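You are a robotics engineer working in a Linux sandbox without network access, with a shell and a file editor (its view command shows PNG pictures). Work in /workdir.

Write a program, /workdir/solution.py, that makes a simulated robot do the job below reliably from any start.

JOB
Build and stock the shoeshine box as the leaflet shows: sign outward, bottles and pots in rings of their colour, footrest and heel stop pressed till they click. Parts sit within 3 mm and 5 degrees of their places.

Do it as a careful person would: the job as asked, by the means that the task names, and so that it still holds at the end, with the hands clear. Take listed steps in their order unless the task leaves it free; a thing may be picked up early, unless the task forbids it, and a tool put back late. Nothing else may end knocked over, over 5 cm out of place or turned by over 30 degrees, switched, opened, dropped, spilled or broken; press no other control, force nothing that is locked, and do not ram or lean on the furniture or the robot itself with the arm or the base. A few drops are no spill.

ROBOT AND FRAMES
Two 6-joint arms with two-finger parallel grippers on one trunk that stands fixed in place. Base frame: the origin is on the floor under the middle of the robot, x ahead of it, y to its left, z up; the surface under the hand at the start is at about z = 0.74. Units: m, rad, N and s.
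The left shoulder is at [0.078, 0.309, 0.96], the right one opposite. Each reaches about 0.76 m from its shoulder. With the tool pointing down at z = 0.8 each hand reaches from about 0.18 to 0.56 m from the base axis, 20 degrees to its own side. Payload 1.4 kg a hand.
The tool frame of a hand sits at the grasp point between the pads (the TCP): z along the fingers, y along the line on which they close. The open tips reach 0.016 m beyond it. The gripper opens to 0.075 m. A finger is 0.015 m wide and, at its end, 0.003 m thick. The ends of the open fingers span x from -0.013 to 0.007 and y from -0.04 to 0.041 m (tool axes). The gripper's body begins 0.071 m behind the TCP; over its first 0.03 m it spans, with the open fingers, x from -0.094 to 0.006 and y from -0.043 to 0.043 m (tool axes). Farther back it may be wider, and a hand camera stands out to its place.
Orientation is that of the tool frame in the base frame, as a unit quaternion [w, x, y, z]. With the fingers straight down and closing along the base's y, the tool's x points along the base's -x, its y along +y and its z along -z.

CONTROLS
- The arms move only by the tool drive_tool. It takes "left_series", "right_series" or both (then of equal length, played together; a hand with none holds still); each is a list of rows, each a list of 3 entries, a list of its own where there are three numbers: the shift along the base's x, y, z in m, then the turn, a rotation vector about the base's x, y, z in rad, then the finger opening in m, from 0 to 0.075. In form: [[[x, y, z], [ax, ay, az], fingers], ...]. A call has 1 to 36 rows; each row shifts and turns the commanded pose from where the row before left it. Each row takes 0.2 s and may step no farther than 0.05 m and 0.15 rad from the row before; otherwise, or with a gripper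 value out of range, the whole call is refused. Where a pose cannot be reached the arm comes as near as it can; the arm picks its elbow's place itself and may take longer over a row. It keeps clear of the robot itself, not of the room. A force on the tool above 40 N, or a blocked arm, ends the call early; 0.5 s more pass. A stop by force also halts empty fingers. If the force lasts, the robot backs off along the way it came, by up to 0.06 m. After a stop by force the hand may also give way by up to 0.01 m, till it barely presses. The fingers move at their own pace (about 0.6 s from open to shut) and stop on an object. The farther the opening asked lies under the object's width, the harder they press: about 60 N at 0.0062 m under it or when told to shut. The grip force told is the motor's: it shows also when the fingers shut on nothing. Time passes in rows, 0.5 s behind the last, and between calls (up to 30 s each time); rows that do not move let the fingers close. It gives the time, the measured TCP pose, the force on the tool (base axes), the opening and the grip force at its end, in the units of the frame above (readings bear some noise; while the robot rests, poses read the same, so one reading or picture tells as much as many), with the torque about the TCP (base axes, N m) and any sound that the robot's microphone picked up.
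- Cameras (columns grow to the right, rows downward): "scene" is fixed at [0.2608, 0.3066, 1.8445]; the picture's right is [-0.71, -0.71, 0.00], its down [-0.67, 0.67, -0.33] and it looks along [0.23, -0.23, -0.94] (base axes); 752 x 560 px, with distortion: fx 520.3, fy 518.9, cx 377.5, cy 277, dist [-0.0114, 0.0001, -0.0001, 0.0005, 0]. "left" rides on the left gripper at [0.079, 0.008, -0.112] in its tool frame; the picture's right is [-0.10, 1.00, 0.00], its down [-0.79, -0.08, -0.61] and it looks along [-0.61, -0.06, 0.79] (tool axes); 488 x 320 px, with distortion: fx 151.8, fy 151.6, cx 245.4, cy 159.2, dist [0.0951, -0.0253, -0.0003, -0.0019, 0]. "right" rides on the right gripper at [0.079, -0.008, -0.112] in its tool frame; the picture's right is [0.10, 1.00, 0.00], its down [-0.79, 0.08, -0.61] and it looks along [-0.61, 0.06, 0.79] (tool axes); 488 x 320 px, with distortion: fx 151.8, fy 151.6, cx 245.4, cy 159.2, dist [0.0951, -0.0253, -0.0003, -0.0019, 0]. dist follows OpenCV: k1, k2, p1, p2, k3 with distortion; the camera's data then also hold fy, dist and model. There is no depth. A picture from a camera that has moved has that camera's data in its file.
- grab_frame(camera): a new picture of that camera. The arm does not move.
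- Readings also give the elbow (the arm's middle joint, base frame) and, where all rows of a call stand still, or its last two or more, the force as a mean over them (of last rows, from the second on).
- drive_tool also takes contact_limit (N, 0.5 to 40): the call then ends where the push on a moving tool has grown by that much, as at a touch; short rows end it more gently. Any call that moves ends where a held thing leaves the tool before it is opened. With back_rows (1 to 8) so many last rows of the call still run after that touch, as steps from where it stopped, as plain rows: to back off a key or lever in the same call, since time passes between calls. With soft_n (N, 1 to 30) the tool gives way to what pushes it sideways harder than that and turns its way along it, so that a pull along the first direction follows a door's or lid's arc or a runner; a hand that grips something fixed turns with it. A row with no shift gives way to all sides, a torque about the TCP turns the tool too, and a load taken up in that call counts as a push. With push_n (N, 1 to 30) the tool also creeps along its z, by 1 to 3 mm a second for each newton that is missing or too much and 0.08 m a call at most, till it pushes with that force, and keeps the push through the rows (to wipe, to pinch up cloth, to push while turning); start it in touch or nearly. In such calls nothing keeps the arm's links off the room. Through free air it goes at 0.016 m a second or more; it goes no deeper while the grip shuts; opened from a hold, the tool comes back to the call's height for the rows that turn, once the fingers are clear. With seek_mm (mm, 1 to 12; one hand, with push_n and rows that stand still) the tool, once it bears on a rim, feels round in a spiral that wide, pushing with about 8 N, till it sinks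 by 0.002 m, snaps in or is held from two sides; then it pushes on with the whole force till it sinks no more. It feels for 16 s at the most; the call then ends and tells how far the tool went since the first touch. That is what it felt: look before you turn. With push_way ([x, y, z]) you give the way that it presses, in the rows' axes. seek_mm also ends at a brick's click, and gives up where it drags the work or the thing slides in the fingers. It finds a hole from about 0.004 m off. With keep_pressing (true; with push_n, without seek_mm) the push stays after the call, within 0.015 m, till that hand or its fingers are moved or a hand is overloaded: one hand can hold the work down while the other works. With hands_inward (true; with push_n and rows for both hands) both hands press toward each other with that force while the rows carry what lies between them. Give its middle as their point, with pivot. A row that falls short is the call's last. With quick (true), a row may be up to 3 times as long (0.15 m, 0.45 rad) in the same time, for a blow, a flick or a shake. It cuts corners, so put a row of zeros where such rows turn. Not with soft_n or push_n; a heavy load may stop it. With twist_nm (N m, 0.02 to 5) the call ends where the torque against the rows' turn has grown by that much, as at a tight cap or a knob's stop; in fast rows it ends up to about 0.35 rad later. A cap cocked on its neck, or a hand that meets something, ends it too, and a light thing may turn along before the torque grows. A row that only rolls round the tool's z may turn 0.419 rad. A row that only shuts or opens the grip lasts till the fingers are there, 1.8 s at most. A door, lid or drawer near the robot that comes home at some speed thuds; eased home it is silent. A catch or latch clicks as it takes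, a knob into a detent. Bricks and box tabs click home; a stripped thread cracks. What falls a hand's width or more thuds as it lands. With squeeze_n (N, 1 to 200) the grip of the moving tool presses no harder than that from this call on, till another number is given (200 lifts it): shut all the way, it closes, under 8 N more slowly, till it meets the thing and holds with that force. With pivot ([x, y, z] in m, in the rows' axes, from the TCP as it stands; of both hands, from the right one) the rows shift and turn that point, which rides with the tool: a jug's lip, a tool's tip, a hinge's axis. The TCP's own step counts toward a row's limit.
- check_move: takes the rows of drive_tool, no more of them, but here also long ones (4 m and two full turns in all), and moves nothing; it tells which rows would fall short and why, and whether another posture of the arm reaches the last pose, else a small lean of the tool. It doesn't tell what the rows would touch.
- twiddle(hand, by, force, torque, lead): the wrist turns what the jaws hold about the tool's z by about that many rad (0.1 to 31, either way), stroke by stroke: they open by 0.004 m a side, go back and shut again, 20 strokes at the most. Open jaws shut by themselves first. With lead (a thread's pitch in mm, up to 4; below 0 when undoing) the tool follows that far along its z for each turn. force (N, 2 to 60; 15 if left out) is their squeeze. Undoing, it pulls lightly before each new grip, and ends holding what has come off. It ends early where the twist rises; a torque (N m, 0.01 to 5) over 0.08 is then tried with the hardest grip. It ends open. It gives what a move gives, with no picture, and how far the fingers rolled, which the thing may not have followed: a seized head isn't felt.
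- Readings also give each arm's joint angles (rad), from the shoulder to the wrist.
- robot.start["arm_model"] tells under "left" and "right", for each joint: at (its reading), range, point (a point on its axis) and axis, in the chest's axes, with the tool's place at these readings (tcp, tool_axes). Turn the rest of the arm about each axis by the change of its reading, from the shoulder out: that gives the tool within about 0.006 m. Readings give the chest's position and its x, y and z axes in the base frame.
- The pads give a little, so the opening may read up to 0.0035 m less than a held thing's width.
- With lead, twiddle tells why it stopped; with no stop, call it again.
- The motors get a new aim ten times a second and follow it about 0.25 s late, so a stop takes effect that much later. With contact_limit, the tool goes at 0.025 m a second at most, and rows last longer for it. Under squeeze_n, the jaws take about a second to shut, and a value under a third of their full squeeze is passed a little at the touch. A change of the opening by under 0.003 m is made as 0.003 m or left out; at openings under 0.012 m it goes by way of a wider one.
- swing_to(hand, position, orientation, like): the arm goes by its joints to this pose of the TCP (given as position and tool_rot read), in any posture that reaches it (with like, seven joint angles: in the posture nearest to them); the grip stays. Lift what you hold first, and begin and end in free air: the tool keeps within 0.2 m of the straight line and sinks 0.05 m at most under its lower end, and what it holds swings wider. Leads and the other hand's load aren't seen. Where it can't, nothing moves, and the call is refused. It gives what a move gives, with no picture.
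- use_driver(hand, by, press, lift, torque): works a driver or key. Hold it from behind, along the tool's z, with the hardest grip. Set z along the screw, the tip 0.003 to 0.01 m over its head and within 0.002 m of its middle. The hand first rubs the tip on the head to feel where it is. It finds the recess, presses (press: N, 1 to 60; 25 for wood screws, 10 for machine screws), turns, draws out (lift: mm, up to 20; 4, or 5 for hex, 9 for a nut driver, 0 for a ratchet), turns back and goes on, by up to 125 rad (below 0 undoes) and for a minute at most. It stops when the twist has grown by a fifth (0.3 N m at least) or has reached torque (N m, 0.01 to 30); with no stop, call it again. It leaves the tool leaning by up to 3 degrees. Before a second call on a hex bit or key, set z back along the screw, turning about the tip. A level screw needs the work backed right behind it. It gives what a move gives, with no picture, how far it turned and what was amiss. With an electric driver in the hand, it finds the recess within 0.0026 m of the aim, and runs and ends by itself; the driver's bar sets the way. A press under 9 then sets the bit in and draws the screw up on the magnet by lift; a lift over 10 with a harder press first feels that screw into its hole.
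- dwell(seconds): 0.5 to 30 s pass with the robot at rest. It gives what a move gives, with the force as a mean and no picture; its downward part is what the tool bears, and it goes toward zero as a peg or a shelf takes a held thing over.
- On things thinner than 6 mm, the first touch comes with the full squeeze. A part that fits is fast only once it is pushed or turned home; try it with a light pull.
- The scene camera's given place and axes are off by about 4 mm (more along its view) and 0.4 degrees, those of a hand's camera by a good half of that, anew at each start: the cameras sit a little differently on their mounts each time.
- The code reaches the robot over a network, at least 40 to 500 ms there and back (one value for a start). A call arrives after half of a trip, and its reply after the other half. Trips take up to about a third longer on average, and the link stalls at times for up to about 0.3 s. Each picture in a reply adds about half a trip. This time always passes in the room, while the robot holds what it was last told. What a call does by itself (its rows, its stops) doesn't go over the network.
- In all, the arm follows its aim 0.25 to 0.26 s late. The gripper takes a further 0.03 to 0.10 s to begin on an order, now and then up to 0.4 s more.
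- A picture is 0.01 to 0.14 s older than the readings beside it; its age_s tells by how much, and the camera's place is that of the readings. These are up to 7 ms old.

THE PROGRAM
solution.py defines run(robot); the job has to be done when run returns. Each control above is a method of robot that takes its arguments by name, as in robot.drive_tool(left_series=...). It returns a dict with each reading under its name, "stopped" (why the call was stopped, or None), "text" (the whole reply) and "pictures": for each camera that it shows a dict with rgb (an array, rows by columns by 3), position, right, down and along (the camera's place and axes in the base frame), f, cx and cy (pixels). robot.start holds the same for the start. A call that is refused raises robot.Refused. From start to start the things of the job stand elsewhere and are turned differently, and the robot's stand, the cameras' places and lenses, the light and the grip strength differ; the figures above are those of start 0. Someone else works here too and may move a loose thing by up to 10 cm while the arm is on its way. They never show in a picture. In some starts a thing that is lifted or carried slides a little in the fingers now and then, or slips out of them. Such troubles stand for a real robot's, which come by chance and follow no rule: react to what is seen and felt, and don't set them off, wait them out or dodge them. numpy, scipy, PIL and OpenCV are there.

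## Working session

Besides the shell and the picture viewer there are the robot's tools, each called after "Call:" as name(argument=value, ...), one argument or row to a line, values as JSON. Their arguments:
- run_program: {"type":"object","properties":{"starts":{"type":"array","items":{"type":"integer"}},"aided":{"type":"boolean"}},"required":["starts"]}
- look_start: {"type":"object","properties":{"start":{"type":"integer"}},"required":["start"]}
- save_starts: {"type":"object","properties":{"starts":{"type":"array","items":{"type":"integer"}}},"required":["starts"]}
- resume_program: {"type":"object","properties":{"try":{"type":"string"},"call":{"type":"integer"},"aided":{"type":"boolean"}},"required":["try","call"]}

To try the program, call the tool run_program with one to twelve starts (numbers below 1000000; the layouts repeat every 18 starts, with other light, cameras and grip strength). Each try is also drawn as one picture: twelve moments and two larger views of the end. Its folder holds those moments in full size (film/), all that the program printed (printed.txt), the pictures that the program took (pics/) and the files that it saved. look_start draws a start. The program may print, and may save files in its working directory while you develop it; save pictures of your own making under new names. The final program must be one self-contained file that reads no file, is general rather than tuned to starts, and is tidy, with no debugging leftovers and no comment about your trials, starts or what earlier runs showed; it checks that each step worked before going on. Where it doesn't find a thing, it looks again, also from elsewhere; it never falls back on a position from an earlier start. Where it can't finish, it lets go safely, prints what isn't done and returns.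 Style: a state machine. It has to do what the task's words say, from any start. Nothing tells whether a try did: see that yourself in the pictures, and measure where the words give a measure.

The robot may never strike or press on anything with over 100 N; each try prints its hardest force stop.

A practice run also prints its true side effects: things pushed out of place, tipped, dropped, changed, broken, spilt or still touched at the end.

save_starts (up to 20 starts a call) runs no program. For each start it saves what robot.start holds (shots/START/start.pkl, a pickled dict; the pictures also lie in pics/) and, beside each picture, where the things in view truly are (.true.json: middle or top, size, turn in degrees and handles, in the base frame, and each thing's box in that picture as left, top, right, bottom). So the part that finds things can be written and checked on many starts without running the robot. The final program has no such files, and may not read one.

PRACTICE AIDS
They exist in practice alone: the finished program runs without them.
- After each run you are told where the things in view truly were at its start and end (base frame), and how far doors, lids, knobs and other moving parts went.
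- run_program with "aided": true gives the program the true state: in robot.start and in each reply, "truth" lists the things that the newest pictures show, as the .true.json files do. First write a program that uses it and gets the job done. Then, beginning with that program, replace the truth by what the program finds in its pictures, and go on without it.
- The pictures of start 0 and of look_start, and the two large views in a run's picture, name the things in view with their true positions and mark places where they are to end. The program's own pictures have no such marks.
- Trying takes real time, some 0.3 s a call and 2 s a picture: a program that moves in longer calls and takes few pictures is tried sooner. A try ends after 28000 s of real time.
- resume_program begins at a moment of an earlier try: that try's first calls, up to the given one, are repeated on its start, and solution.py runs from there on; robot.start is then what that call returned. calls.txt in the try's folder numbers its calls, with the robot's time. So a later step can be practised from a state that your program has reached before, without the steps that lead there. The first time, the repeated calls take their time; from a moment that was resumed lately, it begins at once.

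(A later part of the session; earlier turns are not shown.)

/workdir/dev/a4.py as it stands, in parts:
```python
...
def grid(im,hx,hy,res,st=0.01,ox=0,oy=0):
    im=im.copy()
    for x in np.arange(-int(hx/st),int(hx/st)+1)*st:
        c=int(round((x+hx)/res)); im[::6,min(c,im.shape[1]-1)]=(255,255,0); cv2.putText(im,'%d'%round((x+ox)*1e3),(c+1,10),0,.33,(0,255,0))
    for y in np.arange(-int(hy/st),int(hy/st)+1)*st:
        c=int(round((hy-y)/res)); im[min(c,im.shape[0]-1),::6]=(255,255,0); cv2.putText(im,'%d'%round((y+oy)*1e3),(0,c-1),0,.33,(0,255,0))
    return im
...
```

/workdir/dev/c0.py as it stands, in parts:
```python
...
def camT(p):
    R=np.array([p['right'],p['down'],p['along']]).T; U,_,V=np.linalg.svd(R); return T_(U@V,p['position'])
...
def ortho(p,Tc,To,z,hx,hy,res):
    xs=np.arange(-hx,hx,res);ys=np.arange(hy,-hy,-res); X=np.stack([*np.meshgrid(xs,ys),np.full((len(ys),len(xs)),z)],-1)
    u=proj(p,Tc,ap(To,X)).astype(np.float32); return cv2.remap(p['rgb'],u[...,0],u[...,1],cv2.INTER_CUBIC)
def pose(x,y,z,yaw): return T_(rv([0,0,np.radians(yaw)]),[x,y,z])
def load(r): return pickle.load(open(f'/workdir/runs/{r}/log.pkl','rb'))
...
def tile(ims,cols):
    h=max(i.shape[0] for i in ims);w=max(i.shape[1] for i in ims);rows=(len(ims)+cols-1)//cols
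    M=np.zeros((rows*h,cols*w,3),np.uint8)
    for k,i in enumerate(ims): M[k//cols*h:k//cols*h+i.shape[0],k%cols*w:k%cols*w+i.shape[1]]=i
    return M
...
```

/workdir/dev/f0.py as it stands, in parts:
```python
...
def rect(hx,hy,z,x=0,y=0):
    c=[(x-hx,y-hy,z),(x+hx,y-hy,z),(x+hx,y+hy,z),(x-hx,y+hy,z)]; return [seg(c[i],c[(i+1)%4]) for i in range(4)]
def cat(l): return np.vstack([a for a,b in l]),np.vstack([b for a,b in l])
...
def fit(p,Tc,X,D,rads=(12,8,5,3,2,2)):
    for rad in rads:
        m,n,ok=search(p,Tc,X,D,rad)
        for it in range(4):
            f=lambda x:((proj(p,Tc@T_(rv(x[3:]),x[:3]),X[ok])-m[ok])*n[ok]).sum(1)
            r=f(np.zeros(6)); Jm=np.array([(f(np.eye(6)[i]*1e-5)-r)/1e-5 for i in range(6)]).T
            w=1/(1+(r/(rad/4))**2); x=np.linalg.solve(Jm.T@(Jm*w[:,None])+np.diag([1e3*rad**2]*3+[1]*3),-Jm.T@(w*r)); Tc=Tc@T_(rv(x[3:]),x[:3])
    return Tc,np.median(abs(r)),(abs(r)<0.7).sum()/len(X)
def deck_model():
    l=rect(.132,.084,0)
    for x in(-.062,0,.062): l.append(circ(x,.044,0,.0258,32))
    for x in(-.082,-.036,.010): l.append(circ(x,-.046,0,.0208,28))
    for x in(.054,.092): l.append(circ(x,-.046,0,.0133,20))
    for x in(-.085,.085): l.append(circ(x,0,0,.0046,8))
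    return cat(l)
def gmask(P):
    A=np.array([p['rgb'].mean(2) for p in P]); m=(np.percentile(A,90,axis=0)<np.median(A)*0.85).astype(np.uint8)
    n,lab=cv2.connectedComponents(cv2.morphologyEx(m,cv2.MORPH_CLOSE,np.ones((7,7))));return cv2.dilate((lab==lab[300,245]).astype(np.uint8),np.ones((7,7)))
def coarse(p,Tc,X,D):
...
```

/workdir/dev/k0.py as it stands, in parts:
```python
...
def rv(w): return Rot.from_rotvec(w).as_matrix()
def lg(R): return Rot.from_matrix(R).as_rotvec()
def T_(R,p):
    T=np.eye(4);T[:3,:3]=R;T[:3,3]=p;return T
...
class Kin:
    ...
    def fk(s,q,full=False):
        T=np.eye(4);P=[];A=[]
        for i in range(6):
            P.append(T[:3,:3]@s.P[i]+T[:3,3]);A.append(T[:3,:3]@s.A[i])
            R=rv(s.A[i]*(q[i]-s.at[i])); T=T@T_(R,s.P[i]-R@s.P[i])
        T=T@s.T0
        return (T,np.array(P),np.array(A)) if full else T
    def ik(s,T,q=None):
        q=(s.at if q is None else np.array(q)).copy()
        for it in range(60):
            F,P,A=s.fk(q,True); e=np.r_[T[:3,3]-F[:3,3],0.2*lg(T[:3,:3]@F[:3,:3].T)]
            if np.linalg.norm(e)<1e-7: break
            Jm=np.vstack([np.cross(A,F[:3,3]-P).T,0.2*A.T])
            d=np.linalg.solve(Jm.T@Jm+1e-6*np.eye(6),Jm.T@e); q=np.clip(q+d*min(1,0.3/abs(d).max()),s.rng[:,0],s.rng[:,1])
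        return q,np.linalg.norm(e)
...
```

View /workdir/v/a.png

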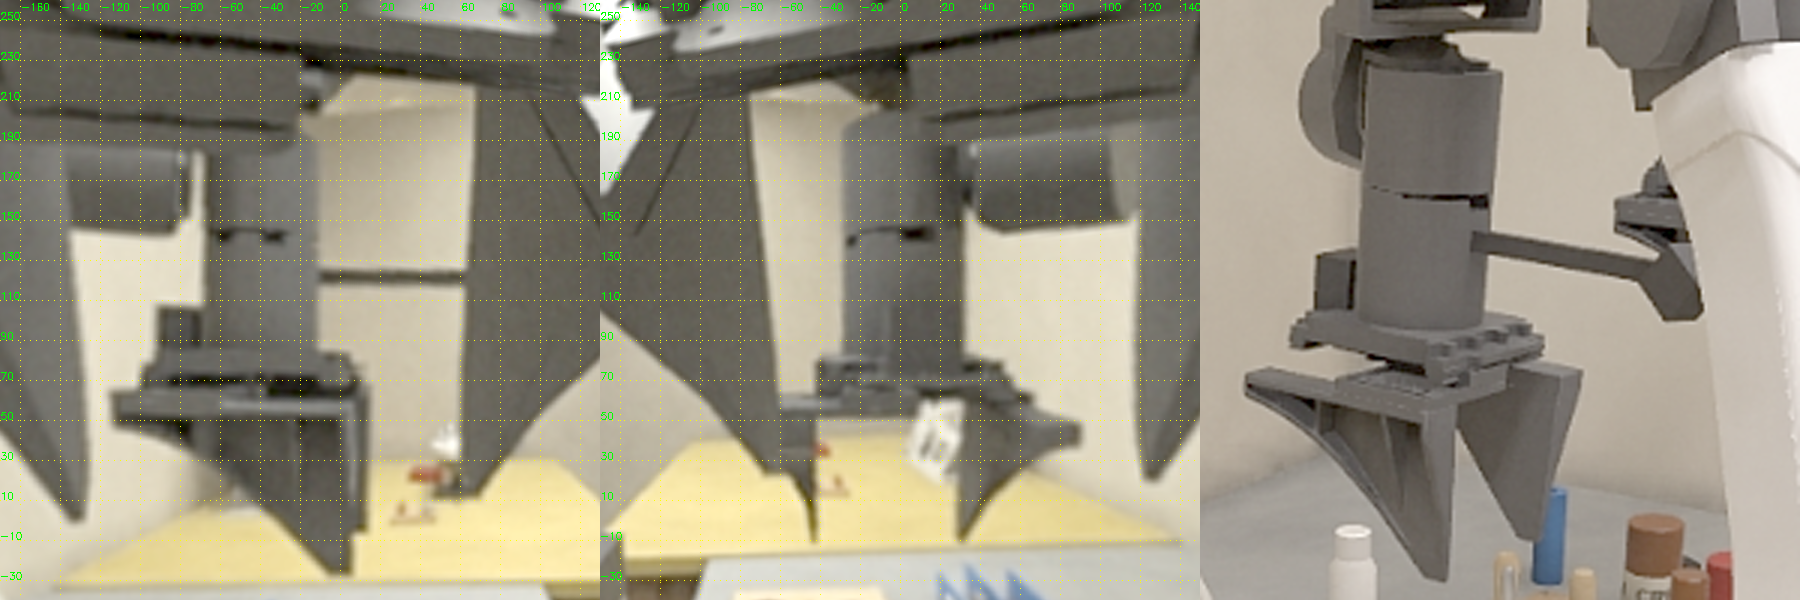

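View /workdir/v/b.png

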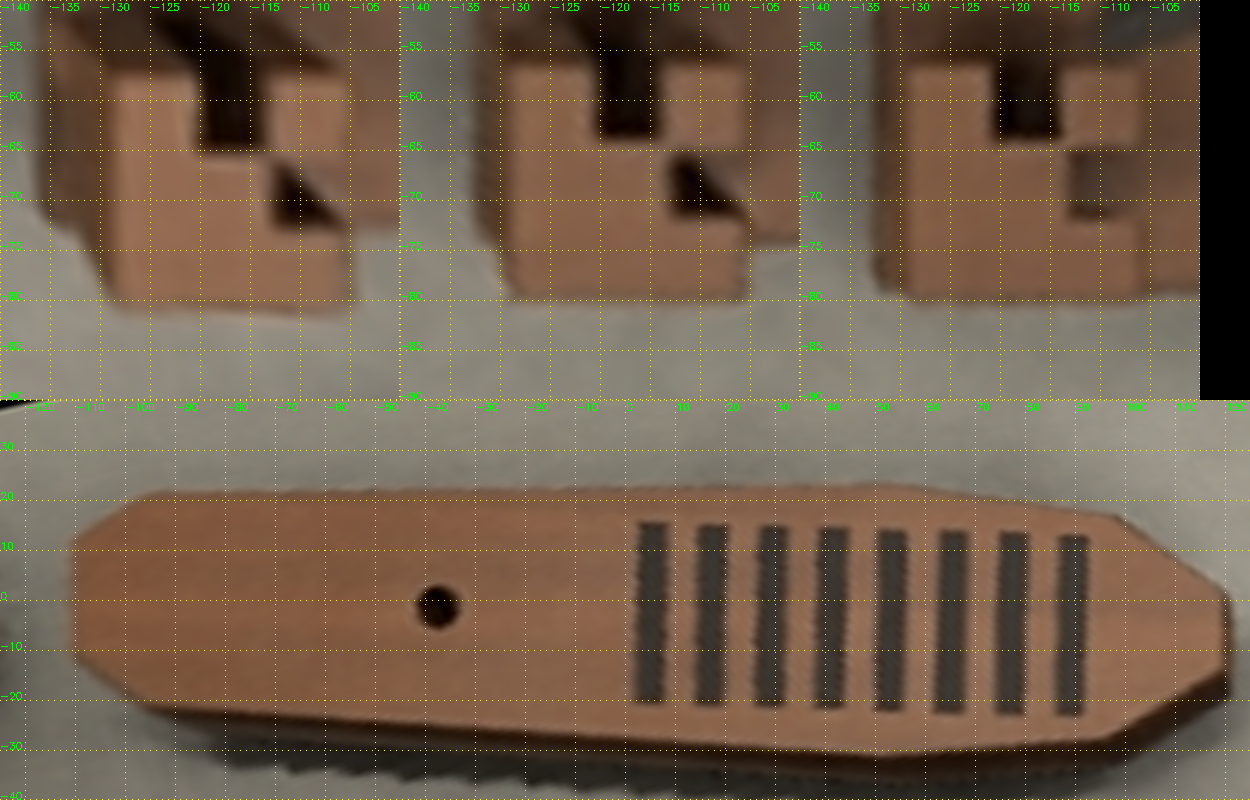

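```bash
cd /workdir/dev; cat > a5.py <<'E'
from a4 import *
from scipy.optimize import least_squares
np.set_printoptions(precision=4,suppress=True,linewidth=160)
L=load('003_start0');P=[e for e in L if e[0]=='pic' and e[1]=='right'];k=Kin(L[0][1],'right')
m=gmask([e[2] for e in P]);F=pose(.447,.077,.74,-90.6)
l=rect(.132,.084,.01)
for sx in(-1,1):
    for sy in(-1,1): l+=rect(.012,.012,.052,sx*.118,sy*.07)
X,D=cat(l);X=ap(F,X);D=D@F[:3,:3].T
X2,D2=deck_model();To=pose(.355,.385,.764,-90);X=np.r_[X,ap(To,X2)];D=np.r_[D,D2@To[:3,:3].T]
M=np.linalg.inv(k.T0)@camT(L[0][1]['pictures']['right'])
qof=lambda e:k.ik(camT(e[2])@np.linalg.inv(M),np.array(e[3]['right_joint angles'])[J])[0]
O=[]
for e in P:
    p=e[2];p['mask']=m;Tc,er,fr=fit(p,coarse(p,camT(p),X[::2],D[::2]),X,D,(6,4,3,2,2,1.5));O.append((qof(e),Tc))
cam=lambda q,x:k.fk(q+x[:6])@M@T_(rv(x[9:12]),x[6:9])
def res(x):
    r=[];a=np.array([0,-0.05,0.3,1])
    for q,Tc in O: T=cam(q,x);r.append(np.r_[(Tc@a-T@a)[:3]/1e-3,lg(Tc[:3,:3]@T[:3,:3].T)/0.005])
    return np.r_[np.ravel(r),x[:6]/0.02,x[6:9]/0.002,x[9:12]/0.004]
s=least_squares(res,np.zeros(12),loss='soft_l1');print(np.degrees(s.x[:6]),s.x[6:9],s.fun[:72].reshape(-1,6).std(0))
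P=[e for e in load('005_start0') if e[0]=='pic' and e[1]!='scene'];ims=[]
for i,xy in((29,(.392,-.232)),(25,(.302,-.08)),(29,(.331,-.167)),(24,(.652,-.294)),(25,(.704,-.097))):
    Tc=cam(qof(P[i]),s.x);d=np.r_[Tc[:2,3]-xy,0];d/=np.linalg.norm(d);B=np.c_[np.cross([0,0,1],d),[0,0,1],d]
    ims.append(grid(ortho(P[i][2],Tc,T_(B,[*xy,.79]),0,.03,.065,.00022),.03,.065,.00022,.01,0,.05))
a=tile(ims,5);ims=[]
for i,T in((24,pose(.469,-.203,.746,-78)),(25,pose(.469,-.203,.746,-78)),(24,pose(.555,-.272,.756,0)),(26,pose(.555,-.272,.756,0))):
    ims.append(grid(ortho(P[i][2],cam(qof(P[i]),s.x),T,0,.037,.037,.00022),.037,.037,.00022,.01))
wr('a',np.vstack([a[:,:1348],tile(ims,4)[:,:1348]]))
# leaflet + chest corners from two starts (same room): triangulate
S={i:pickle.load(open(f'../shots/{i}/start.pkl','rb'))['pictures']['scene'] for i in(0,14,1)}
def tri(obs,sh):
    A=np.zeros((3,3));b=np.zeros(3)
    for i,u in obs:
        T=camT(S[i]);d=ray(S[i],T,u)[0];d/=np.linalg.norm(d);N=np.eye(3)-np.outer(d,d);A+=N;b+=N@(T[:3,3]+sh*np.array({0:[0,0,0],14:[.05,.05,0],1:[.05,0,0]}[i]))
    return np.linalg.solve(A,b)
for o in([(0,(106,228)),(14,(103,120)),(1,(90,160))],[(0,(299,104)),(14,(278,78)),(1,(235,19))],[(0,(198,328)),(14,(198,296)),(1,(229,307))],[(0,(354,218)),(1,(325,153))]): print(tri(o,1))
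for o in([(14,(391,425)),(1,(516,413))],[(14,(391,471)),(1,(513,446))],[(14,(646,170)),(0,(667,223))],[(14,(686,502)),(1,(737,472))]): print(tri(o,0))
E
python3 a5.py
```

```text
[ 0.2248 -1.4917  2.4352 -2.8685  0.9966  1.9929] [ 0.0018 -0.0021  0.0006] [3.058  2.6235 5.6803 1.8386 2.0828 0.843 ]
[0.8136 0.3489 1.0279]
[ 0.799  -0.0355  1.0286]
[0.6532 0.364  0.8023]
[ 0.6322 -0.0039  0.8264]
[0.1583 0.4324 0.8554]
[0.1495 0.4506 0.8168]
[ 0.1594 -0.445   0.8587]
[-0.0692  0.4532  0.912 ]
```

View /workdir/v/a.png

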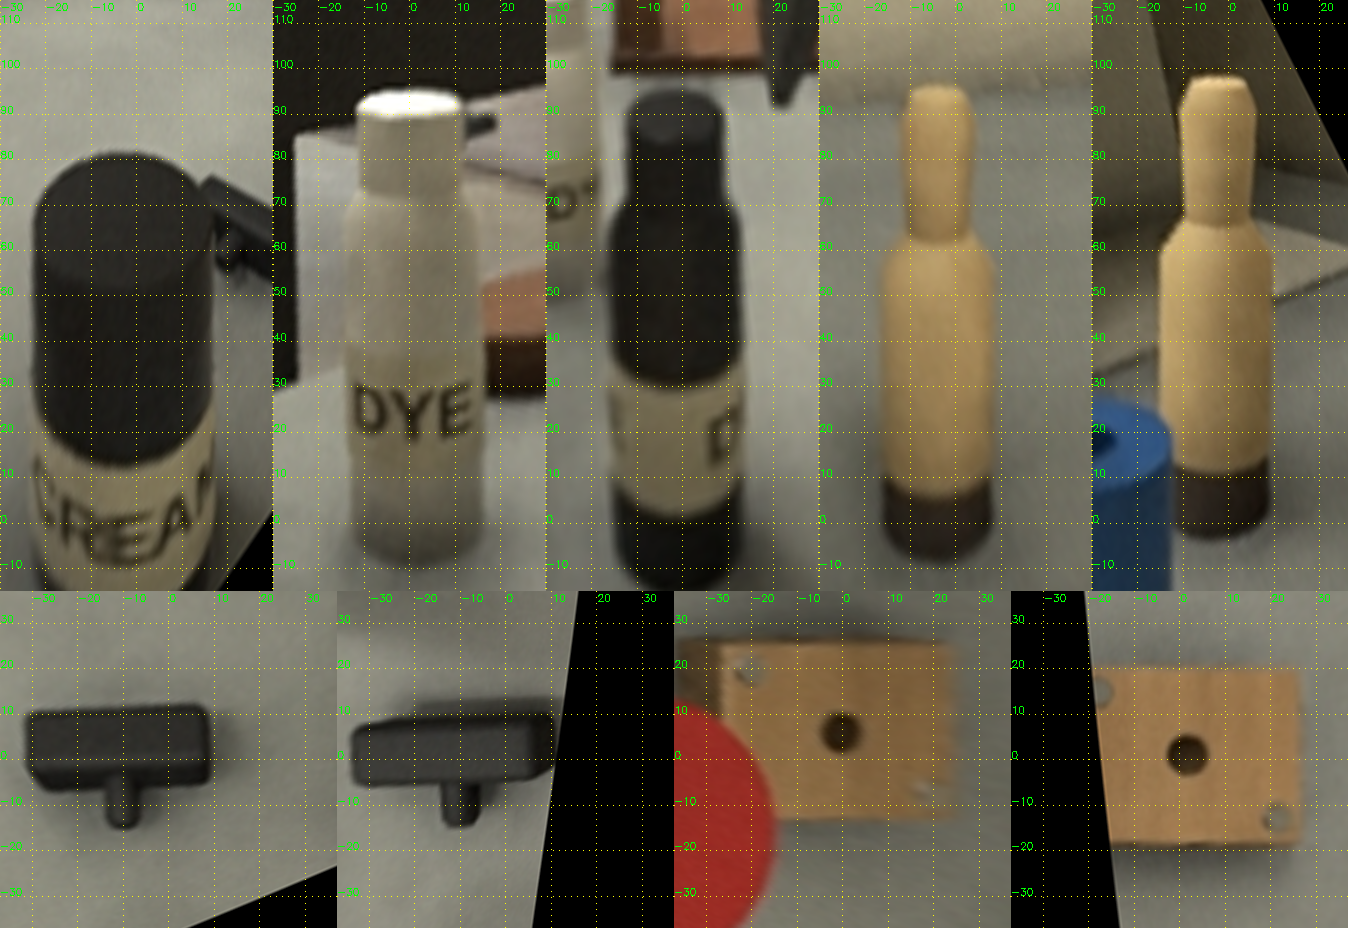

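```bash
cd /workdir; df -h . | tail -1; mkdir -p src
cat > src/10_geometry.py <<'E'
"""Builds and stocks the shoeshine box.

Models of the parts are fitted to the pictures.  A Kalman filter holds the places of the
parts together with the errors of the arms and cameras, a planner picks grasps that reach
and keep clear, and a state machine takes the parts through the leaflet's steps.
"""
import itertools

import cv2
import numpy as np
from scipy.spatial import ConvexHull
from scipy.spatial.transform import Rotation

MM = 0.001
DEG = np.pi / 180
TABLE_Z = 0.74
EX, EY, EZ = np.eye(3)


# ---------------------------------------------------------------------------- geometry

def rot(vector):
    return Rotation.from_rotvec(vector).as_matrix()


def rotvec(matrix):
    return Rotation.from_matrix(matrix).as_rotvec()


def pose(place=(0, 0, 0), turn=np.eye(3)):
    result = np.eye(4)
    result[:3, :3], result[:3, 3] = turn, place
    return result


def turned(axis, angle):
    return pose(turn=rot(axis * angle))


def shifted(poses, shift):
    result = np.array(poses)
    result[..., :3, 3] += shift
    return result


def nudged(start, twist):
    """The pose shifted by twist[:3] and turned about its own origin by twist[3:]."""
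    return pose(start[:3, 3] + twist[:3], rot(twist[3:]) @ start[:3, :3])


def twist_between(start, end):
    return np.r_[end[:3, 3] - start[:3, 3], rotvec(end[:3, :3] @ start[:3, :3].T)]


def inverse(transform):
    return np.linalg.inv(transform)


def apply(poses, points):
    return points @ np.swapaxes(poses[..., :3, :3], -1, -2) + poses[..., None, :3, 3]


def norm(vectors):
    return np.linalg.norm(vectors, axis=-1)


def unit(vectors):
    return vectors / (norm(vectors)[..., None] + 1e-12)


def dot(a, b):
    return np.sum(a * b, axis=-1)


def nearest_rotation(axes):
    left, _, right = np.linalg.svd(np.array(axes, float).T)
    return left @ right


def grid(*axes):
    return np.stack(np.meshgrid(*axes, indexing="ij"), -1).reshape(-1, len(axes))


def middles(length, step):
    count = max(1, int(round(length / step)))
    return (np.arange(count) + 0.5) / count


def compass(count, phase=0.0):
    angles = (np.arange(count) + phase) * 2 * np.pi / count
    return np.c_[np.cos(angles), np.sin(angles), np.zeros(count)]


def rectangle(half_x, half_y, x=0, y=0):
    return [(x - half_x, y - half_y), (x + half_x, y - half_y),
            (x + half_x, y + half_y), (x - half_x, y + half_y)]


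class Solid:
    """A convex body."""

    def __init__(self, points):
        hull = ConvexHull(points)
        self.corners = hull.points[hull.vertices]
        self.triangles = hull.points[hull.simplices]
        self.planes = np.unique(hull.equations.round(6), axis=0)

    def hides(self, eye, points, margin):
        """Tells for each point whether the line from the eye to it passes through the body."""
        outside = self.planes[:, :3] @ eye + self.planes[:, 3] - margin
        slope = (points - eye) @ self.planes[:, :3].T
        crossing = -outside / np.where(slope == 0, 1e-12, slope)
        enter = np.where(slope < 0, crossing, 0).max(axis=1)
        leave = np.where(slope >= 0, crossing, 1).min(axis=1)
        return np.maximum(enter, 0) < np.minimum(leave, 1)

    def skin(self, step):
        """Points that cover the surface."""
        points = [self.corners]
        for a, b, c in self.triangles:
            count = int(max(norm(b - a), norm(c - a), norm(c - b)) / step * 2) + 2
            share = grid(*[np.linspace(0, 1, count)] * 2)
            points.append(a + share[share.sum(axis=1) <= 1.001] @ np.array([b - a, c - a]))
        points = np.vstack(points)
        _, first = np.unique(np.round(points / step), axis=0, return_index=True)
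        return points[np.union1d(first, np.arange(len(self.corners)))]
E
cat > src/20_shapes.py <<'E'


# ------------------------------------------------------------------------------ shapes

# Colours as logarithms relative to the table top: brightness, red/green, blue/green,
# then their spread in brightness, saturation and hue.
COLOURS = {
    "table": (0.00, 0.00, 0.00, 0.22, 0.05, 0.05),
    "blue": (-0.50, -0.70, 0.50, 0.35, 0.25, 0.10),
    "walnut": (-0.50, 0.42, -0.28, 0.35, 0.12, 0.06),
    "birch": (0.35, 0.17, -0.33, 0.25, 0.09, 0.05),
    "oak": (-0.15, 0.28, -0.38, 0.30, 0.10, 0.06),
    "orange": (-0.10, 0.48, -0.42, 0.30, 0.14, 0.07),
    "brown": (-0.65, 0.52, -0.42, 0.35, 0.16, 0.08),
    "red": (-0.70, 1.15, 0.00, 0.35, 0.30, 0.12),
    "black": (-1.05, 0.00, 0.00, 0.30, 0.08, 0.08),
    "bristle": (-1.05, 0.15, -0.10, 0.35, 0.10, 0.08),
    "white": (0.40, 0.03, -0.04, 0.30, 0.06, 0.04),
    "label": (0.15, 0.07, -0.20, 0.35, 0.08, 0.05),
    "paper": (0.35, 0.03, -0.08, 0.20, 0.06, 0.04),
    "steel": (-0.20, 0.08, -0.08, 0.35, 0.10, 0.06),
}
COLOUR_NAMES = list(COLOURS)

EDGE = np.dtype([("point", float, 3), ("along", float, 3), ("normals", float, (2, 3)),
                 ("inward", float, 3), ("colours", int, 2), ("rounding", float),
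                 ("sharp", bool)])
PATCH = np.dtype([("point", float, 3), ("normal", float, 3), ("colour", int), ("area", float)])


class Shape:
    """Convex solids with sampled edges and coloured patches.  Measures are given in mm."""

    def __init__(self, colour, step=3.0, patch=4.0):
        self.colour = COLOUR_NAMES.index(colour)
        self.step, self.patch = step, patch
        self.solids = []
        self.edges = np.zeros(0, EDGE)
        self.patches = np.zeros(0, PATCH)

    @property
    def corners(self):
        return np.vstack([solid.corners for solid in self.solids])

    def _index(self, colour):
        return self.colour if colour is None else COLOUR_NAMES.index(colour)

    def _add_edges(self, points, along, normals, inward, colours, rounding=0.0, sharp=True):
        """Edges between two faces; inward points into the first.  Colour -1 is any other."""
        new = np.zeros(len(points), EDGE)
        new["point"], new["along"], new["inward"] = points * MM, along, inward
        new["normals"][:, 0], new["normals"][:, 1] = normals
        new["colours"], new["rounding"], new["sharp"] = colours, rounding * MM, sharp
        self.edges = np.r_[self.edges, new]

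    def _add_line(self, start, end, *details):
        points = start + np.outer(middles(norm(end - start), self.step), end - start)
        self._add_edges(points, unit(end - start), *details)

    def _add_patches(self, points, normal, colour, area):
        new = np.zeros(len(points), PATCH)
        new["point"], new["normal"], new["colour"] = points * MM, normal, colour
        new["area"] = area / max(1, len(points))
        self.patches = np.r_[self.patches, new]

    def solid(self, points):
        self.solids.append(Solid(np.array(points, float) * MM))
        return self

    def prism(self, outline, low, high, colour=None, rounding=0.0, lids=(True, True)):
        """An upright prism over a convex outline that runs counterclockwise."""
        colour = self._index(colour)
        flat = np.c_[outline, np.zeros(len(outline))]
        sides = np.roll(flat, -1, axis=0) - flat
        normals = unit(np.cross(sides, EZ))
        ends = list(itertools.compress(((low, -EZ), (high, EZ)), lids))
        for i, (corner, side, normal) in enumerate(zip(flat, sides, normals)):
            for z, up in ends:
                self._add_line(corner + z * EZ, corner + side + z * EZ,
                               (up, normal), -normal, colour, rounding)
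            self._add_line(corner + low * EZ, corner + high * EZ, (normal, normals[i - 1]),
                           unit(side), colour, rounding, False)
            share = grid(middles(norm(side), self.patch), middles(high - low, self.patch))
            self._add_patches(corner + low * EZ + share @ [side, (high - low) * EZ],
                              normal, colour, norm(side) * (high - low))
        size = np.ptp(flat, axis=0)
        cells = flat.min(axis=0) + grid(*[middles(s, self.patch) for s in size]) * size
        inside = (dot(cells[:, None] - flat, normals) < 0).all(axis=1)
        for z, up in ends:
            self._add_patches(cells[inside] + z * EZ, up, colour,
                              size[0] * size[1] * inside.mean())
        return self.solid(np.r_[flat + low * EZ, flat + high * EZ])

    def lathe(self, profile, x=0.0, lids=(True, True)):
        """A convex turned body; the profile lists (radius, height, colour from there up)."""
        centre = np.array([x, 0.0, 0.0])
        self.solid(np.vstack([centre + compass(16) * r + z * EZ for r, z, _ in profile]))
        rings = ([(0, *profile[0][1:])] * lids[0] + list(profile)
                 + [(0, *profile[-1][1:])] * lids[1])
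        below = None
        for (r0, z0, colour), (r1, z1, _) in zip(rings, rings[1:]):
            colour, length = self._index(colour), np.hypot(r1 - r0, z1 - z0)
            flare, rise = (r1 - r0) / length, (z1 - z0) / length
            out = compass(48)
            facets = [compass(48, phase) * rise - flare * EZ for phase in (0.5, -0.5)]
            for s in middles(length, self.step) if z1 - z0 > 2 else ():
                self._add_edges(centre + out * (r0 + s * (r1 - r0)) + (z0 + s * (z1 - z0)) * EZ,
                                out * flare + rise * EZ, facets, np.cross(EZ, out), colour,
                                sharp=False)
            shares = middles(length, self.patch)
            for s in shares:
                radius = r0 + s * (r1 - r0)
                out = compass(max(4, int(2 * np.pi * radius / self.patch)), s)
                self._add_patches(centre + out * radius + (z0 + s * (z1 - z0)) * EZ,
                                  out * rise - flare * EZ, colour,
                                  2 * np.pi * radius * length / len(shares))
            if below is not None:
                out = compass(max(12, int(3 * np.pi * r0 / self.step)))
                normals = (out * rise - flare * EZ, out * below[1] - below[0] * EZ)
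                self._add_edges(centre + out * r0 + z0 * EZ, np.cross(EZ, out), normals,
                                out * flare + rise * EZ, (colour, below[2]),
                                sharp=colour != below[2] or dot(*normals)[0] < 0.5)
            below = (flare, rise, colour)
        return self

    def _paint(self, covered, z, colour):
        covered = covered & (abs(self.patches["point"][:, 2] - z * MM) < 1e-6)
        if colour is None:
            self.patches = self.patches[~covered]
            return self.colour, -1
        self.patches["colour"][covered] = self._index(colour)
        return self.colour, self._index(colour)

    def disc(self, x, y, z, radius, up=1):
        """A hole or a ring on a level face."""
        centre = np.array([x, y, z], float)
        colours = self._paint(norm(self.patches["point"] / MM - centre) < radius + 1, z, None)
        out = compass(max(12, int(2 * np.pi * radius / self.step)))
        self._add_edges(centre + out * radius, np.cross(EZ, out), (up * EZ, up * EZ), out,
                        colours)
        return self

    def stripe(self, half_x, half_y, x, z, colour):
        """A rectangle of another colour on a level face."""
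        offsets = abs(self.patches["point"][:, :2] / MM - (x, 0))
        colours = self._paint((offsets < (half_x, half_y)).all(axis=1), z, colour)
        corners = np.c_[rectangle(half_x, half_y, x), np.full(4, z)]
        for start, end in zip(corners, np.roll(corners, -1, axis=0)):
            self._add_line(start, end, (EZ, EZ), unit(np.cross(end - start, EZ)), colours)
        return self


BASE_TOP, POST_TOP, DECK_TOP, ROD_TOP, ROD_X = 10, 52, 60, 142, 85
POT_WELLS = {"black": (-62, 44), "red": (0, 44), "brown": (62, 44)}
BOTTLE_WELLS = {"brown": (-82, -46), "black": (-36, -46), "white": (10, -46)}
DAUBER_WELLS = [(54, -46), (92, -46)]
RECESS_DEPTH, HEEL_HOLE_X, PIN_LENGTH = 4, -42, 12


def frame_shape():
    shape = Shape("walnut", 4, 10).prism(rectangle(132, 84), 0, BASE_TOP, rounding=1)
    for x, y in itertools.product((-118, 118), (-70, 70)):
        shape.prism(rectangle(12, 12, x, y), BASE_TOP, POST_TOP, lids=(False, True))
    for x in (-ROD_X, ROD_X):
        shape.lathe([(4, BASE_TOP, "steel"), (4, ROD_TOP - 1.5, "steel"),
                     (2.5, ROD_TOP, "steel")], x, lids=(False, True))
    return shape


def panel_shape(length):
    return Shape("blue", 3, 7).prism(rectangle(length / 2, 3), 0, 42, rounding=1)


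def deck_shape():
    shape = Shape("birch", 4, 9).prism(rectangle(132, 84), 0, 8)
    for wells, radius in ((POT_WELLS.values(), 25.8), (BOTTLE_WELLS.values(), 20.8),
                          (DAUBER_WELLS, 13.3), ([(-ROD_X, 0), (ROD_X, 0)], 4.6)):
        for x, y in wells:
            shape.disc(x, y, 8, radius)
    return shape


def pot_shape(colour):
    return Shape(colour, 3, 5).lathe([(18.5, 0, None), (20, 1.5, None), (20, 10, "label"),
                                      (20, 38, None), (20, 73, None), (19, 74, None)])


def bottle_shape(colour):
    shape = Shape(colour, 3, 5)
    shape.lathe([(13.5, 0, None), (15, 1.5, None), (15, 16, "label"), (15, 44, None),
                 (15, 70, None), (11, 76, None)], lids=(True, False))
    return shape.lathe([(11, 76, None), (11, 94, None), (10, 95, None)], lids=(False, True))


def dauber_shape():
    shape = Shape("birch", 3, 4)
    shape.lathe([(11, 0, "bristle"), (12.5, 1.5, "bristle"), (12.5, 14, None),
                 (12.5, 58, None), (7, 67, None)], lids=(True, False))
    return shape.lathe([(7, 67, None), (8.5, 90, None), (6, 96, None)], lids=(False, True))


def pillar_shape():
    shape = Shape("blue", 3, 4).lathe([(12, 0, None), (12, 70, None)])
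    return shape.disc(0, 0, 70, 4.6).disc(0, 0, 0, 4.6, up=-1)


def brush_shape():
    shape = Shape("orange", 3, 5).prism(rectangle(50, 15.5), 14, 30, rounding=3)
    return shape.prism(rectangle(48, 14), 0, 14, "bristle", lids=(True, False))


def footrest_shape():
    side = [(-115, 12), (-100, 22), (47, 27), (92, 22), (115, 7)]
    outline = [(x, -y) for x, y in side] + side[::-1]
    shape = Shape("walnut", 4, 5).prism(outline, 0, 18).disc(HEEL_HOLE_X, 0, 18, 4.3)
    for x in range(0, 85, 12):
        shape.stripe(3, 18, x, 18, "black")
    return shape


def heel_stop_shape():
    shape = Shape("black", 1.5, 3)
    shape.prism(rectangle(6, 20), PIN_LENGTH, PIN_LENGTH + 12, rounding=2)
    return shape.lathe([(2.5, 0, None), (4, 1.5, None), (4, PIN_LENGTH, None)],
                       lids=(True, False))


def block_shape():
    return Shape("oak", 3, 4).prism(rectangle(25, 19), 0, 14).disc(0, 0, 14, 4.6)


def leaflet_shape():
    return Shape("paper", 10, 16).prism(rectangle(210, 150, 0, 150), -1, 0)
E
cat > src/30_vision.py <<'E'


# ------------------------------------------------------------------------------ vision

def sample(image, pixels, mode=cv2.INTER_LINEAR):
    pixels = np.atleast_3d(pixels.T).T.astype(np.float32) if pixels.ndim == 2 else pixels
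    return cv2.remap(image, np.ascontiguousarray(pixels, np.float32), None, mode,
                     borderMode=cv2.BORDER_REPLICATE)


class Outline:
    """The edges of a shape that show from one eye point, in the shape's own frame."""

    def __init__(self, shape, eye):
        edges = shape.edges
        facing = dot(edges["normals"], (eye - edges["point"])[:, None]) > 0
        rim = facing[:, 0] != facing[:, 1]
        shows = rim | (facing[:, 0] & edges["sharp"])
        edges, rim, first = edges[shows], rim[shows], facing[shows, 0]
        sight = unit(eye - edges["point"])
        bisector = unit(edges["normals"].sum(axis=1))
        out = unit(np.cross(edges["along"], sight))
        out *= np.sign(dot(out, np.where(rim[:, None], bisector, -edges["inward"])))[:, None]
        inset = bisector / dot(bisector, edges["normals"][:, 0])[:, None]
        bulge = np.where(rim[:, None], out, bisector) - inset
        self.point = edges["point"] + edges["rounding"][:, None] * bulge
        self.along, self.out, self.rim = edges["along"], out, rim
        self.inner = np.where(first, edges["colours"][:, 0], edges["colours"][:, 1])
        self.outer = np.where(rim, -1, edges["colours"][:, 1])

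    def keep(self, chosen):
        for name, values in vars(self).items():
            setattr(self, name, values[chosen])


class Fit:
    """A pose found from edges, with its information matrix and the share of edges found."""

    def __init__(self, place, information=np.zeros((6, 6)), pull=np.zeros(6), support=0.0,
                 count=0):
        self.pose, self.information, self.pull = place, information, pull
        self.support, self.count = support, count


class View:
    """One picture, with the means to compare shapes with it."""

    def __init__(self, picture, camera):
        self.camera = camera
        self.pose = camera.pose
        self.rgb = picture["rgb"].astype(np.float32)
        self.size = np.array(self.rgb.shape[1::-1])
        self.focal = np.array([picture["f"], picture.get("fy", picture["f"])])
        self.centre = np.array([picture["cx"], picture["cy"]])
        self.distortion = np.array(picture.get("dist", np.zeros(5)), float)
        self.widest = 1.1 * (self._rays(grid(*zip((0, 0), self.size)))[:, :2] ** 2).sum(1).max()
        self.features = None
        self.likeness = {}

    def _rays(self, pixels):
        ideal = ((np.array(pixels, float) - self.centre) / self.focal).reshape(-1, 1, 2)
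        flat = cv2.undistortPoints(ideal, np.eye(3), self.distortion).reshape(-1, 2)
        return np.c_[flat, np.ones(len(flat))]

    def on_level(self, pixels, z):
        """Where the rays of these pixels come down on the level z."""
        rays = self._rays(pixels) @ self.pose[:3, :3].T
        return self.pose[:3, 3] + rays * (z - self.pose[2, 3]) / np.minimum(rays[:, 2:], -1e-3)

    def project(self, points):
        local = (points - self.pose[:3, 3]) @ self.pose[:3, :3]
        flat = local[..., :2] / np.maximum(local[..., 2:], 1e-3)
        square = dot(flat, flat)
        near = flat * np.sqrt(self.widest / np.maximum(square, self.widest))[..., None]
        x, y, square = near[..., 0], near[..., 1], np.minimum(square, self.widest)
        k1, k2, p1, p2, k3 = self.distortion
        gain = 1 + square * (k1 + square * (k2 + square * k3))
        skew = np.stack([2 * p1 * x * y + p2 * (square + 2 * x * x),
                         2 * p2 * x * y + p1 * (square + 2 * y * y)], -1)
        return (flat * gain[..., None] + skew) * self.focal + self.centre

    def contains(self, pixels, border=2):
        return ((pixels >= border) & (pixels <= self.size - 1 - border)).all(axis=-1)

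    def at(self, image, pixels):
        index = np.clip(np.rint(pixels), 0, self.size - 1).astype(int)
        return image[index[..., 1], index[..., 0]]

    def pixel_size(self, point):
        return norm(point - self.pose[:3, 3]) / self.focal[0]

    def eye(self, place):
        return (self.pose[:3, 3] - place[:3, 3]) @ place[:3, :3]

    def cover(self, bodies, grow=0):
        """The mask of the pixels that these (solids, pose) pairs cover."""
        mask = np.zeros(self.rgb.shape[:2], np.uint8)
        for solids, place in bodies:
            for solid in solids:
                corners = apply(place, np.r_[solid.corners, solid.triangles.mean(axis=1)])
                corners = corners[(corners - self.pose[:3, 3]) @ self.pose[:3, 2] > 0.01]
                if len(corners) > 2:
                    pixels = np.rint(self.project(corners)).astype(np.int32)
                    cv2.fillConvexPoly(mask, cv2.convexHull(pixels), 1)
        return cv2.dilate(mask, np.ones((2 * grow + 1,) * 2, np.uint8)) > 0

    def balance(self, bare_table):
        """Takes brightness and colour cast from the pixels that show the table top."""
        logs = np.log(cv2.GaussianBlur(self.rgb, (0, 0), 0.6) + 12)
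        greys = self.at(logs, bare_table)
        grey = np.median(greys, axis=0)
        for _ in range(3):
            off = greys - grey
            distance = norm(off - 0.8 * off.mean(axis=1, keepdims=True))
            grey = np.median(greys[distance <= np.quantile(distance, 0.6)], axis=0)
        red, green, blue = np.moveaxis(logs - grey, 2, 0)
        self.features = ((red + green + blue) / 3, red - green, blue - green)
        self.likeness = {}

    def _density(self, colour):
        bright, red, blue, *spreads = COLOURS[COLOUR_NAMES[colour]]
        hue = np.arctan2(blue, red)
        cos, sin = float(np.cos(hue)), float(np.sin(hue))
        redder, bluer = self.features[1] - red, self.features[2] - blue
        offsets = (self.features[0] - bright, redder * cos + bluer * sin,
                   bluer * cos - redder * sin)
        square = sum((offset / spread) ** 2 for offset, spread in zip(offsets, spreads))
        return np.exp(-0.5 * np.minimum(square, 80)) / float(np.prod(spreads))

    def like(self, colour):
        """For each pixel, how much it looks like this colour, from 0 to 1."""
        if colour not in self.likeness:
            own = self._density(colour)
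            self.likeness[colour] = own / (own + 3 + (self._density(0) if colour else 0))
        return self.likeness[colour]

    def _like_at(self, colours, pixels):
        result = np.zeros(pixels.shape[:2], np.float32)
        for colour in np.unique(colours[colours >= 0]):
            result[colours == colour] = sample(self.like(colour), pixels[colours == colour])
        return result

    def shows(self, points, shape, place, others):
        """Which of the shape's points are in the picture and not hidden."""
        world = apply(place, points)
        seen = self.contains(self.project(world)) & (world[:, 2] > TABLE_Z - 0.01)
        world = world + 3 * MM * unit(self.pose[:3, 3] - world)
        for solids, body_pose in [(shape.solids, place), *others]:
            margin = -1.3 * MM if solids is shape.solids else 0.8 * MM
            eye, local = self.eye(body_pose), apply(inverse(body_pose), world)
            for solid in solids:
                seen[seen] = ~solid.hides(eye, local[seen], margin)
        return seen

    def _template(self, shape, place, others=None, most=130):
        """Pixels on the shape and just outside it, with their colours and weights."""
        eye = self.eye(place)
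        patches = shape.patches
        weights = patches["area"] * dot(patches["normal"], unit(eye - patches["point"]))
        facing = weights > 0.15 * patches["area"]
        patches, weights = patches[facing], weights[facing]
        outline = Outline(shape, eye)
        outline.keep(outline.rim)
        halo = outline.point + outline.out * (2.2 * self.pixel_size(place[:3, 3]) + 0.5 * MM)
        if others is None:
            inner = np.unique((np.arange(most) * 0.618 % 1 * len(patches)).astype(int))
            outer = np.arange(0, len(halo), 1 + 2 * len(halo) // most)
            total = weights[inner].sum()
        else:
            inner = self.shows(patches["point"], shape, place, others)
            outer = self.shows(halo, shape, place, others)
            total = weights.sum()
        beyond = eye + 3 * (halo[outer] - eye)
        free = ~np.any([solid.hides(eye, beyond, 0) for solid in shape.solids], axis=0)
        return (self.project(apply(place, patches["point"][inner])), patches["colour"][inner],
                weights[inner] / total, self.project(apply(place, halo[outer][free])),
                outline.inner[outer][free])

    def match(self, shape, place, others):
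        """How well the colours fit on the shape and around it, and how much of it shows."""
        inner, colours, weights, halo, halo_colours = self._template(shape, place, others)
        if not len(inner):
            return 0.0, 0.0, 0.0
        fill = self._like_at(colours, inner[:, None])[:, 0] @ weights / weights.sum()
        spill = self._like_at(halo_colours, halo[:, None]).mean() if len(halo) else 0.0
        return fill, spill, weights.sum()

    def scan(self, shape, place, shifts, taken):
        """The best score and pose among these shifts.  Taken pixels count as undecided."""
        inner, colours, weights, halo, halo_colours = self._template(shape, place)
        middle = apply(place, shape.corners).mean(axis=0)
        moves = self.project(middle + shifts) - self.project(middle)
        values = []
        for pixels, names, undecided in ((inner, colours, 0.3), (halo, halo_colours, 0.15)):
            pixels = pixels[:, None] + moves
            open_to_see = self.contains(pixels, 0) & ~self.at(taken, pixels)
            values.append(np.where(open_to_see, self._like_at(names, pixels), undecided))
        scores = weights @ values[0] - 0.7 * values[1].sum(axis=0) / max(1, len(halo))
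        best = np.argmax(scores - 1e-3 * norm(shifts))
        return scores[best], shifted(place, shifts[best])

    def climb(self, shape, place, step, angle, taken, axes=np.eye(3)):
        """Improves a pose by shifts along the first two axes and turns about the third."""
        score = 0.0
        for scale in (1.0, 0.5, 0.25):
            shifts = grid(*[np.arange(-2, 3) * step * scale] * 2) @ axes[:2]
            starts = [nudged(place, np.r_[0, 0, 0, axes[2] * turn * scale])
                      for turn in np.unique([0, -angle, angle])]
            score, place = max((self.scan(shape, start, shifts, taken) for start in starts),
                               key=lambda found: found[0])
        return score, place

    def _find_edges(self, outline, place, reach):
        """Looks across each model edge for the picture's edge with fitting colours."""
        pixels, ahead, beside = (self.project(apply(place, outline.point + 1e-4 * way))
                                 for way in (0, outline.along, outline.out))
        across = unit(ahead - pixels)[:, ::-1] * (1, -1)
        across *= np.sign(dot(across, beside - pixels))[:, None]
        steps = np.arange(-reach - 2, reach + 2.01, 0.5)
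        line = pixels[:, None] + across[:, None] * steps[:, None]
        values = sample(self.rgb, line, cv2.INTER_CUBIC)
        change = values[:, 4:-2] - values[:, 2:-4] + 0.5 * (values[:, 5:-1] - values[:, 1:-5])
        strength = norm(change)
        before, peak, after = strength[:, :-2], strength[:, 1:-1], strength[:, 2:]
        inner = self._like_at(outline.inner, line)
        outer = np.where(outline.outer[:, None] < 0, 1 - 0.7 * inner,
                         self._like_at(outline.outer, line))
        fitting = (0.15 + 0.85 * inner[:, :-8]) * (0.15 + 0.85 * outer[:, 8:])
        steps = steps[4:-4]
        quality = peak / (peak + 30) * fitting * ((peak >= before) & (peak > after) & (peak > 9))
        rows = np.arange(len(pixels))
        best = np.argmax(quality * np.exp(-0.5 * (steps / reach) ** 2), axis=1)
        a, b, c = before[rows, best], peak[rows, best], after[rows, best]
        offsets = steps[best] + np.clip(0.25 * (a - c) / np.minimum(a - 2 * b + c, -1e-6), -1, 1)
        return pixels + across * offsets[:, None], across, quality[rows, best]

    def fit(self, shape, start, others, expected, covariance, reaches=(4, 3, 2, 1.5)):
        """Fits the shape's edges to the picture, given what is known of its pose."""
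        place = start
        prior = np.linalg.inv(covariance)
        for reach in reaches:
            outline = Outline(shape, self.eye(place))
            outline.keep(self.shows(outline.point, shape, place, others))
            if len(outline.point) < 12:
                return Fit(start)
            found, across, quality = self._find_edges(outline, place, reach)
            crease = outline.inner == outline.outer
            trust = np.minimum(1, quality / 0.3) * np.where(crease, 0.3, 1) / 0.6 ** 2
            for _ in range(3):
                points = apply(place, outline.point)
                pixels = self.project(points)
                miss = dot(found - pixels, across)
                slope = dot(self.project(points + 1e-5 * np.eye(3)[:, None]) - pixels,
                            across).T / 1e-5
                slope = np.c_[slope, np.cross(points - place[:3, 3], slope)]
                weights = trust / (1 + (miss / (0.4 * reach)) ** 2) ** 2
                information = slope.T @ (slope * weights[:, None])
                pull = slope.T @ (weights * miss) + information @ twist_between(expected, place)
                place = nudged(expected, np.linalg.solve(information + prior, pull))
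        good = ((abs(miss) < 0.8) & (quality > 0.06))[~crease]
        return Fit(place, information, pull, good.sum() / max(1, len(good)), good.sum())
E
python3 - <<'E'
import re
s=open('/workdir/src/30_vision.py').read()
s=s.replace("    pixels = np.atleast_3d(pixels.T).T.astype(np.float32) if pixels.ndim == 2 else pixels\n","")
open('/workdir/src/30_vision.py','w').write(s)
E
cd dev; python3 -c "
from f0 import *
np.set_printoptions(precision=4,suppress=True,linewidth=160)
# canonical arm geometry and stiffness
L=load('004_start0');st=L[0][1]
for h in('left','right'):
    k=Kin(st,h);T,P,A=k.fk(np.array([0,0,np.pi/2,np.pi/2,np.pi/2,0]),True);print(h,T[:3].ravel(),'\n',np.c_[P,A])
k=Kin(st,'left');X=[];Y=[]
for e in L[1:]:
    if e[0]!='go':continue
    r=e[3];q=np.array(r['left_joint angles'])[J];F,P,A=k.fk(q,True);Jm=np.vstack([np.cross(A,F[:3,3]-P).T,A.T])
    X.append(k.ik(e[2],q)[0]-q);Y.append(Jm.T@np.r_[r['left_wrist_force'],r['left_moment']])
X=np.array(X);Y=np.array(Y)
print([np.polyfit(X[1:,j],Y[1:,j],1).round(2) for j in range(6)])
"
```

```text
/dev/vda        252G  1.6G   80G   2% /
left [-1.      0.0001 -0.0001  0.2808  0.0001  1.     -0.0001  0.3     0.0001 -0.0001 -1.      1.0437] 
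 [[ 0.0599  0.3     0.9192  0.      0.     -1.    ]
 [ 0.0799  0.3     0.9601  0.0001  1.      0.    ]
 [ 0.0799  0.3     1.2241  0.0001  1.      0.    ]
 [ 0.3249  0.3     1.284   0.0001  1.     -0.    ]
 [ 0.3644  0.3     1.2101  1.     -0.     -0.0001]
 [ 0.3249  0.2999  1.1748  0.0001  0.0001  1.    ]]
right [-1.     -0.0001  0.0002  0.2809 -0.0001  1.      0.0001 -0.3    -0.0002  0.0001 -1.      1.0438] 
 [[ 0.0599 -0.3     0.9192  0.      0.      1.    ]
 [ 0.0799 -0.2999  0.9601 -0.      1.      0.    ]
 [ 0.0799 -0.3     1.2241 -0.      1.      0.    ]
 [ 0.3249 -0.3     1.2841 -0.      1.      0.    ]
 [ 0.3644 -0.3     1.2102 -1.     -0.     -0.0001]
 [ 0.3249 -0.3     1.1748  0.0001  0.0001 -1.    ]]
[array([-27.2 ,  -0.04]), array([13.01,  0.31]), array([-69.34,  -0.06]), array([18.76, -0.01]), array([3.21, 0.02]), array([-8.2,  0.1])]
```

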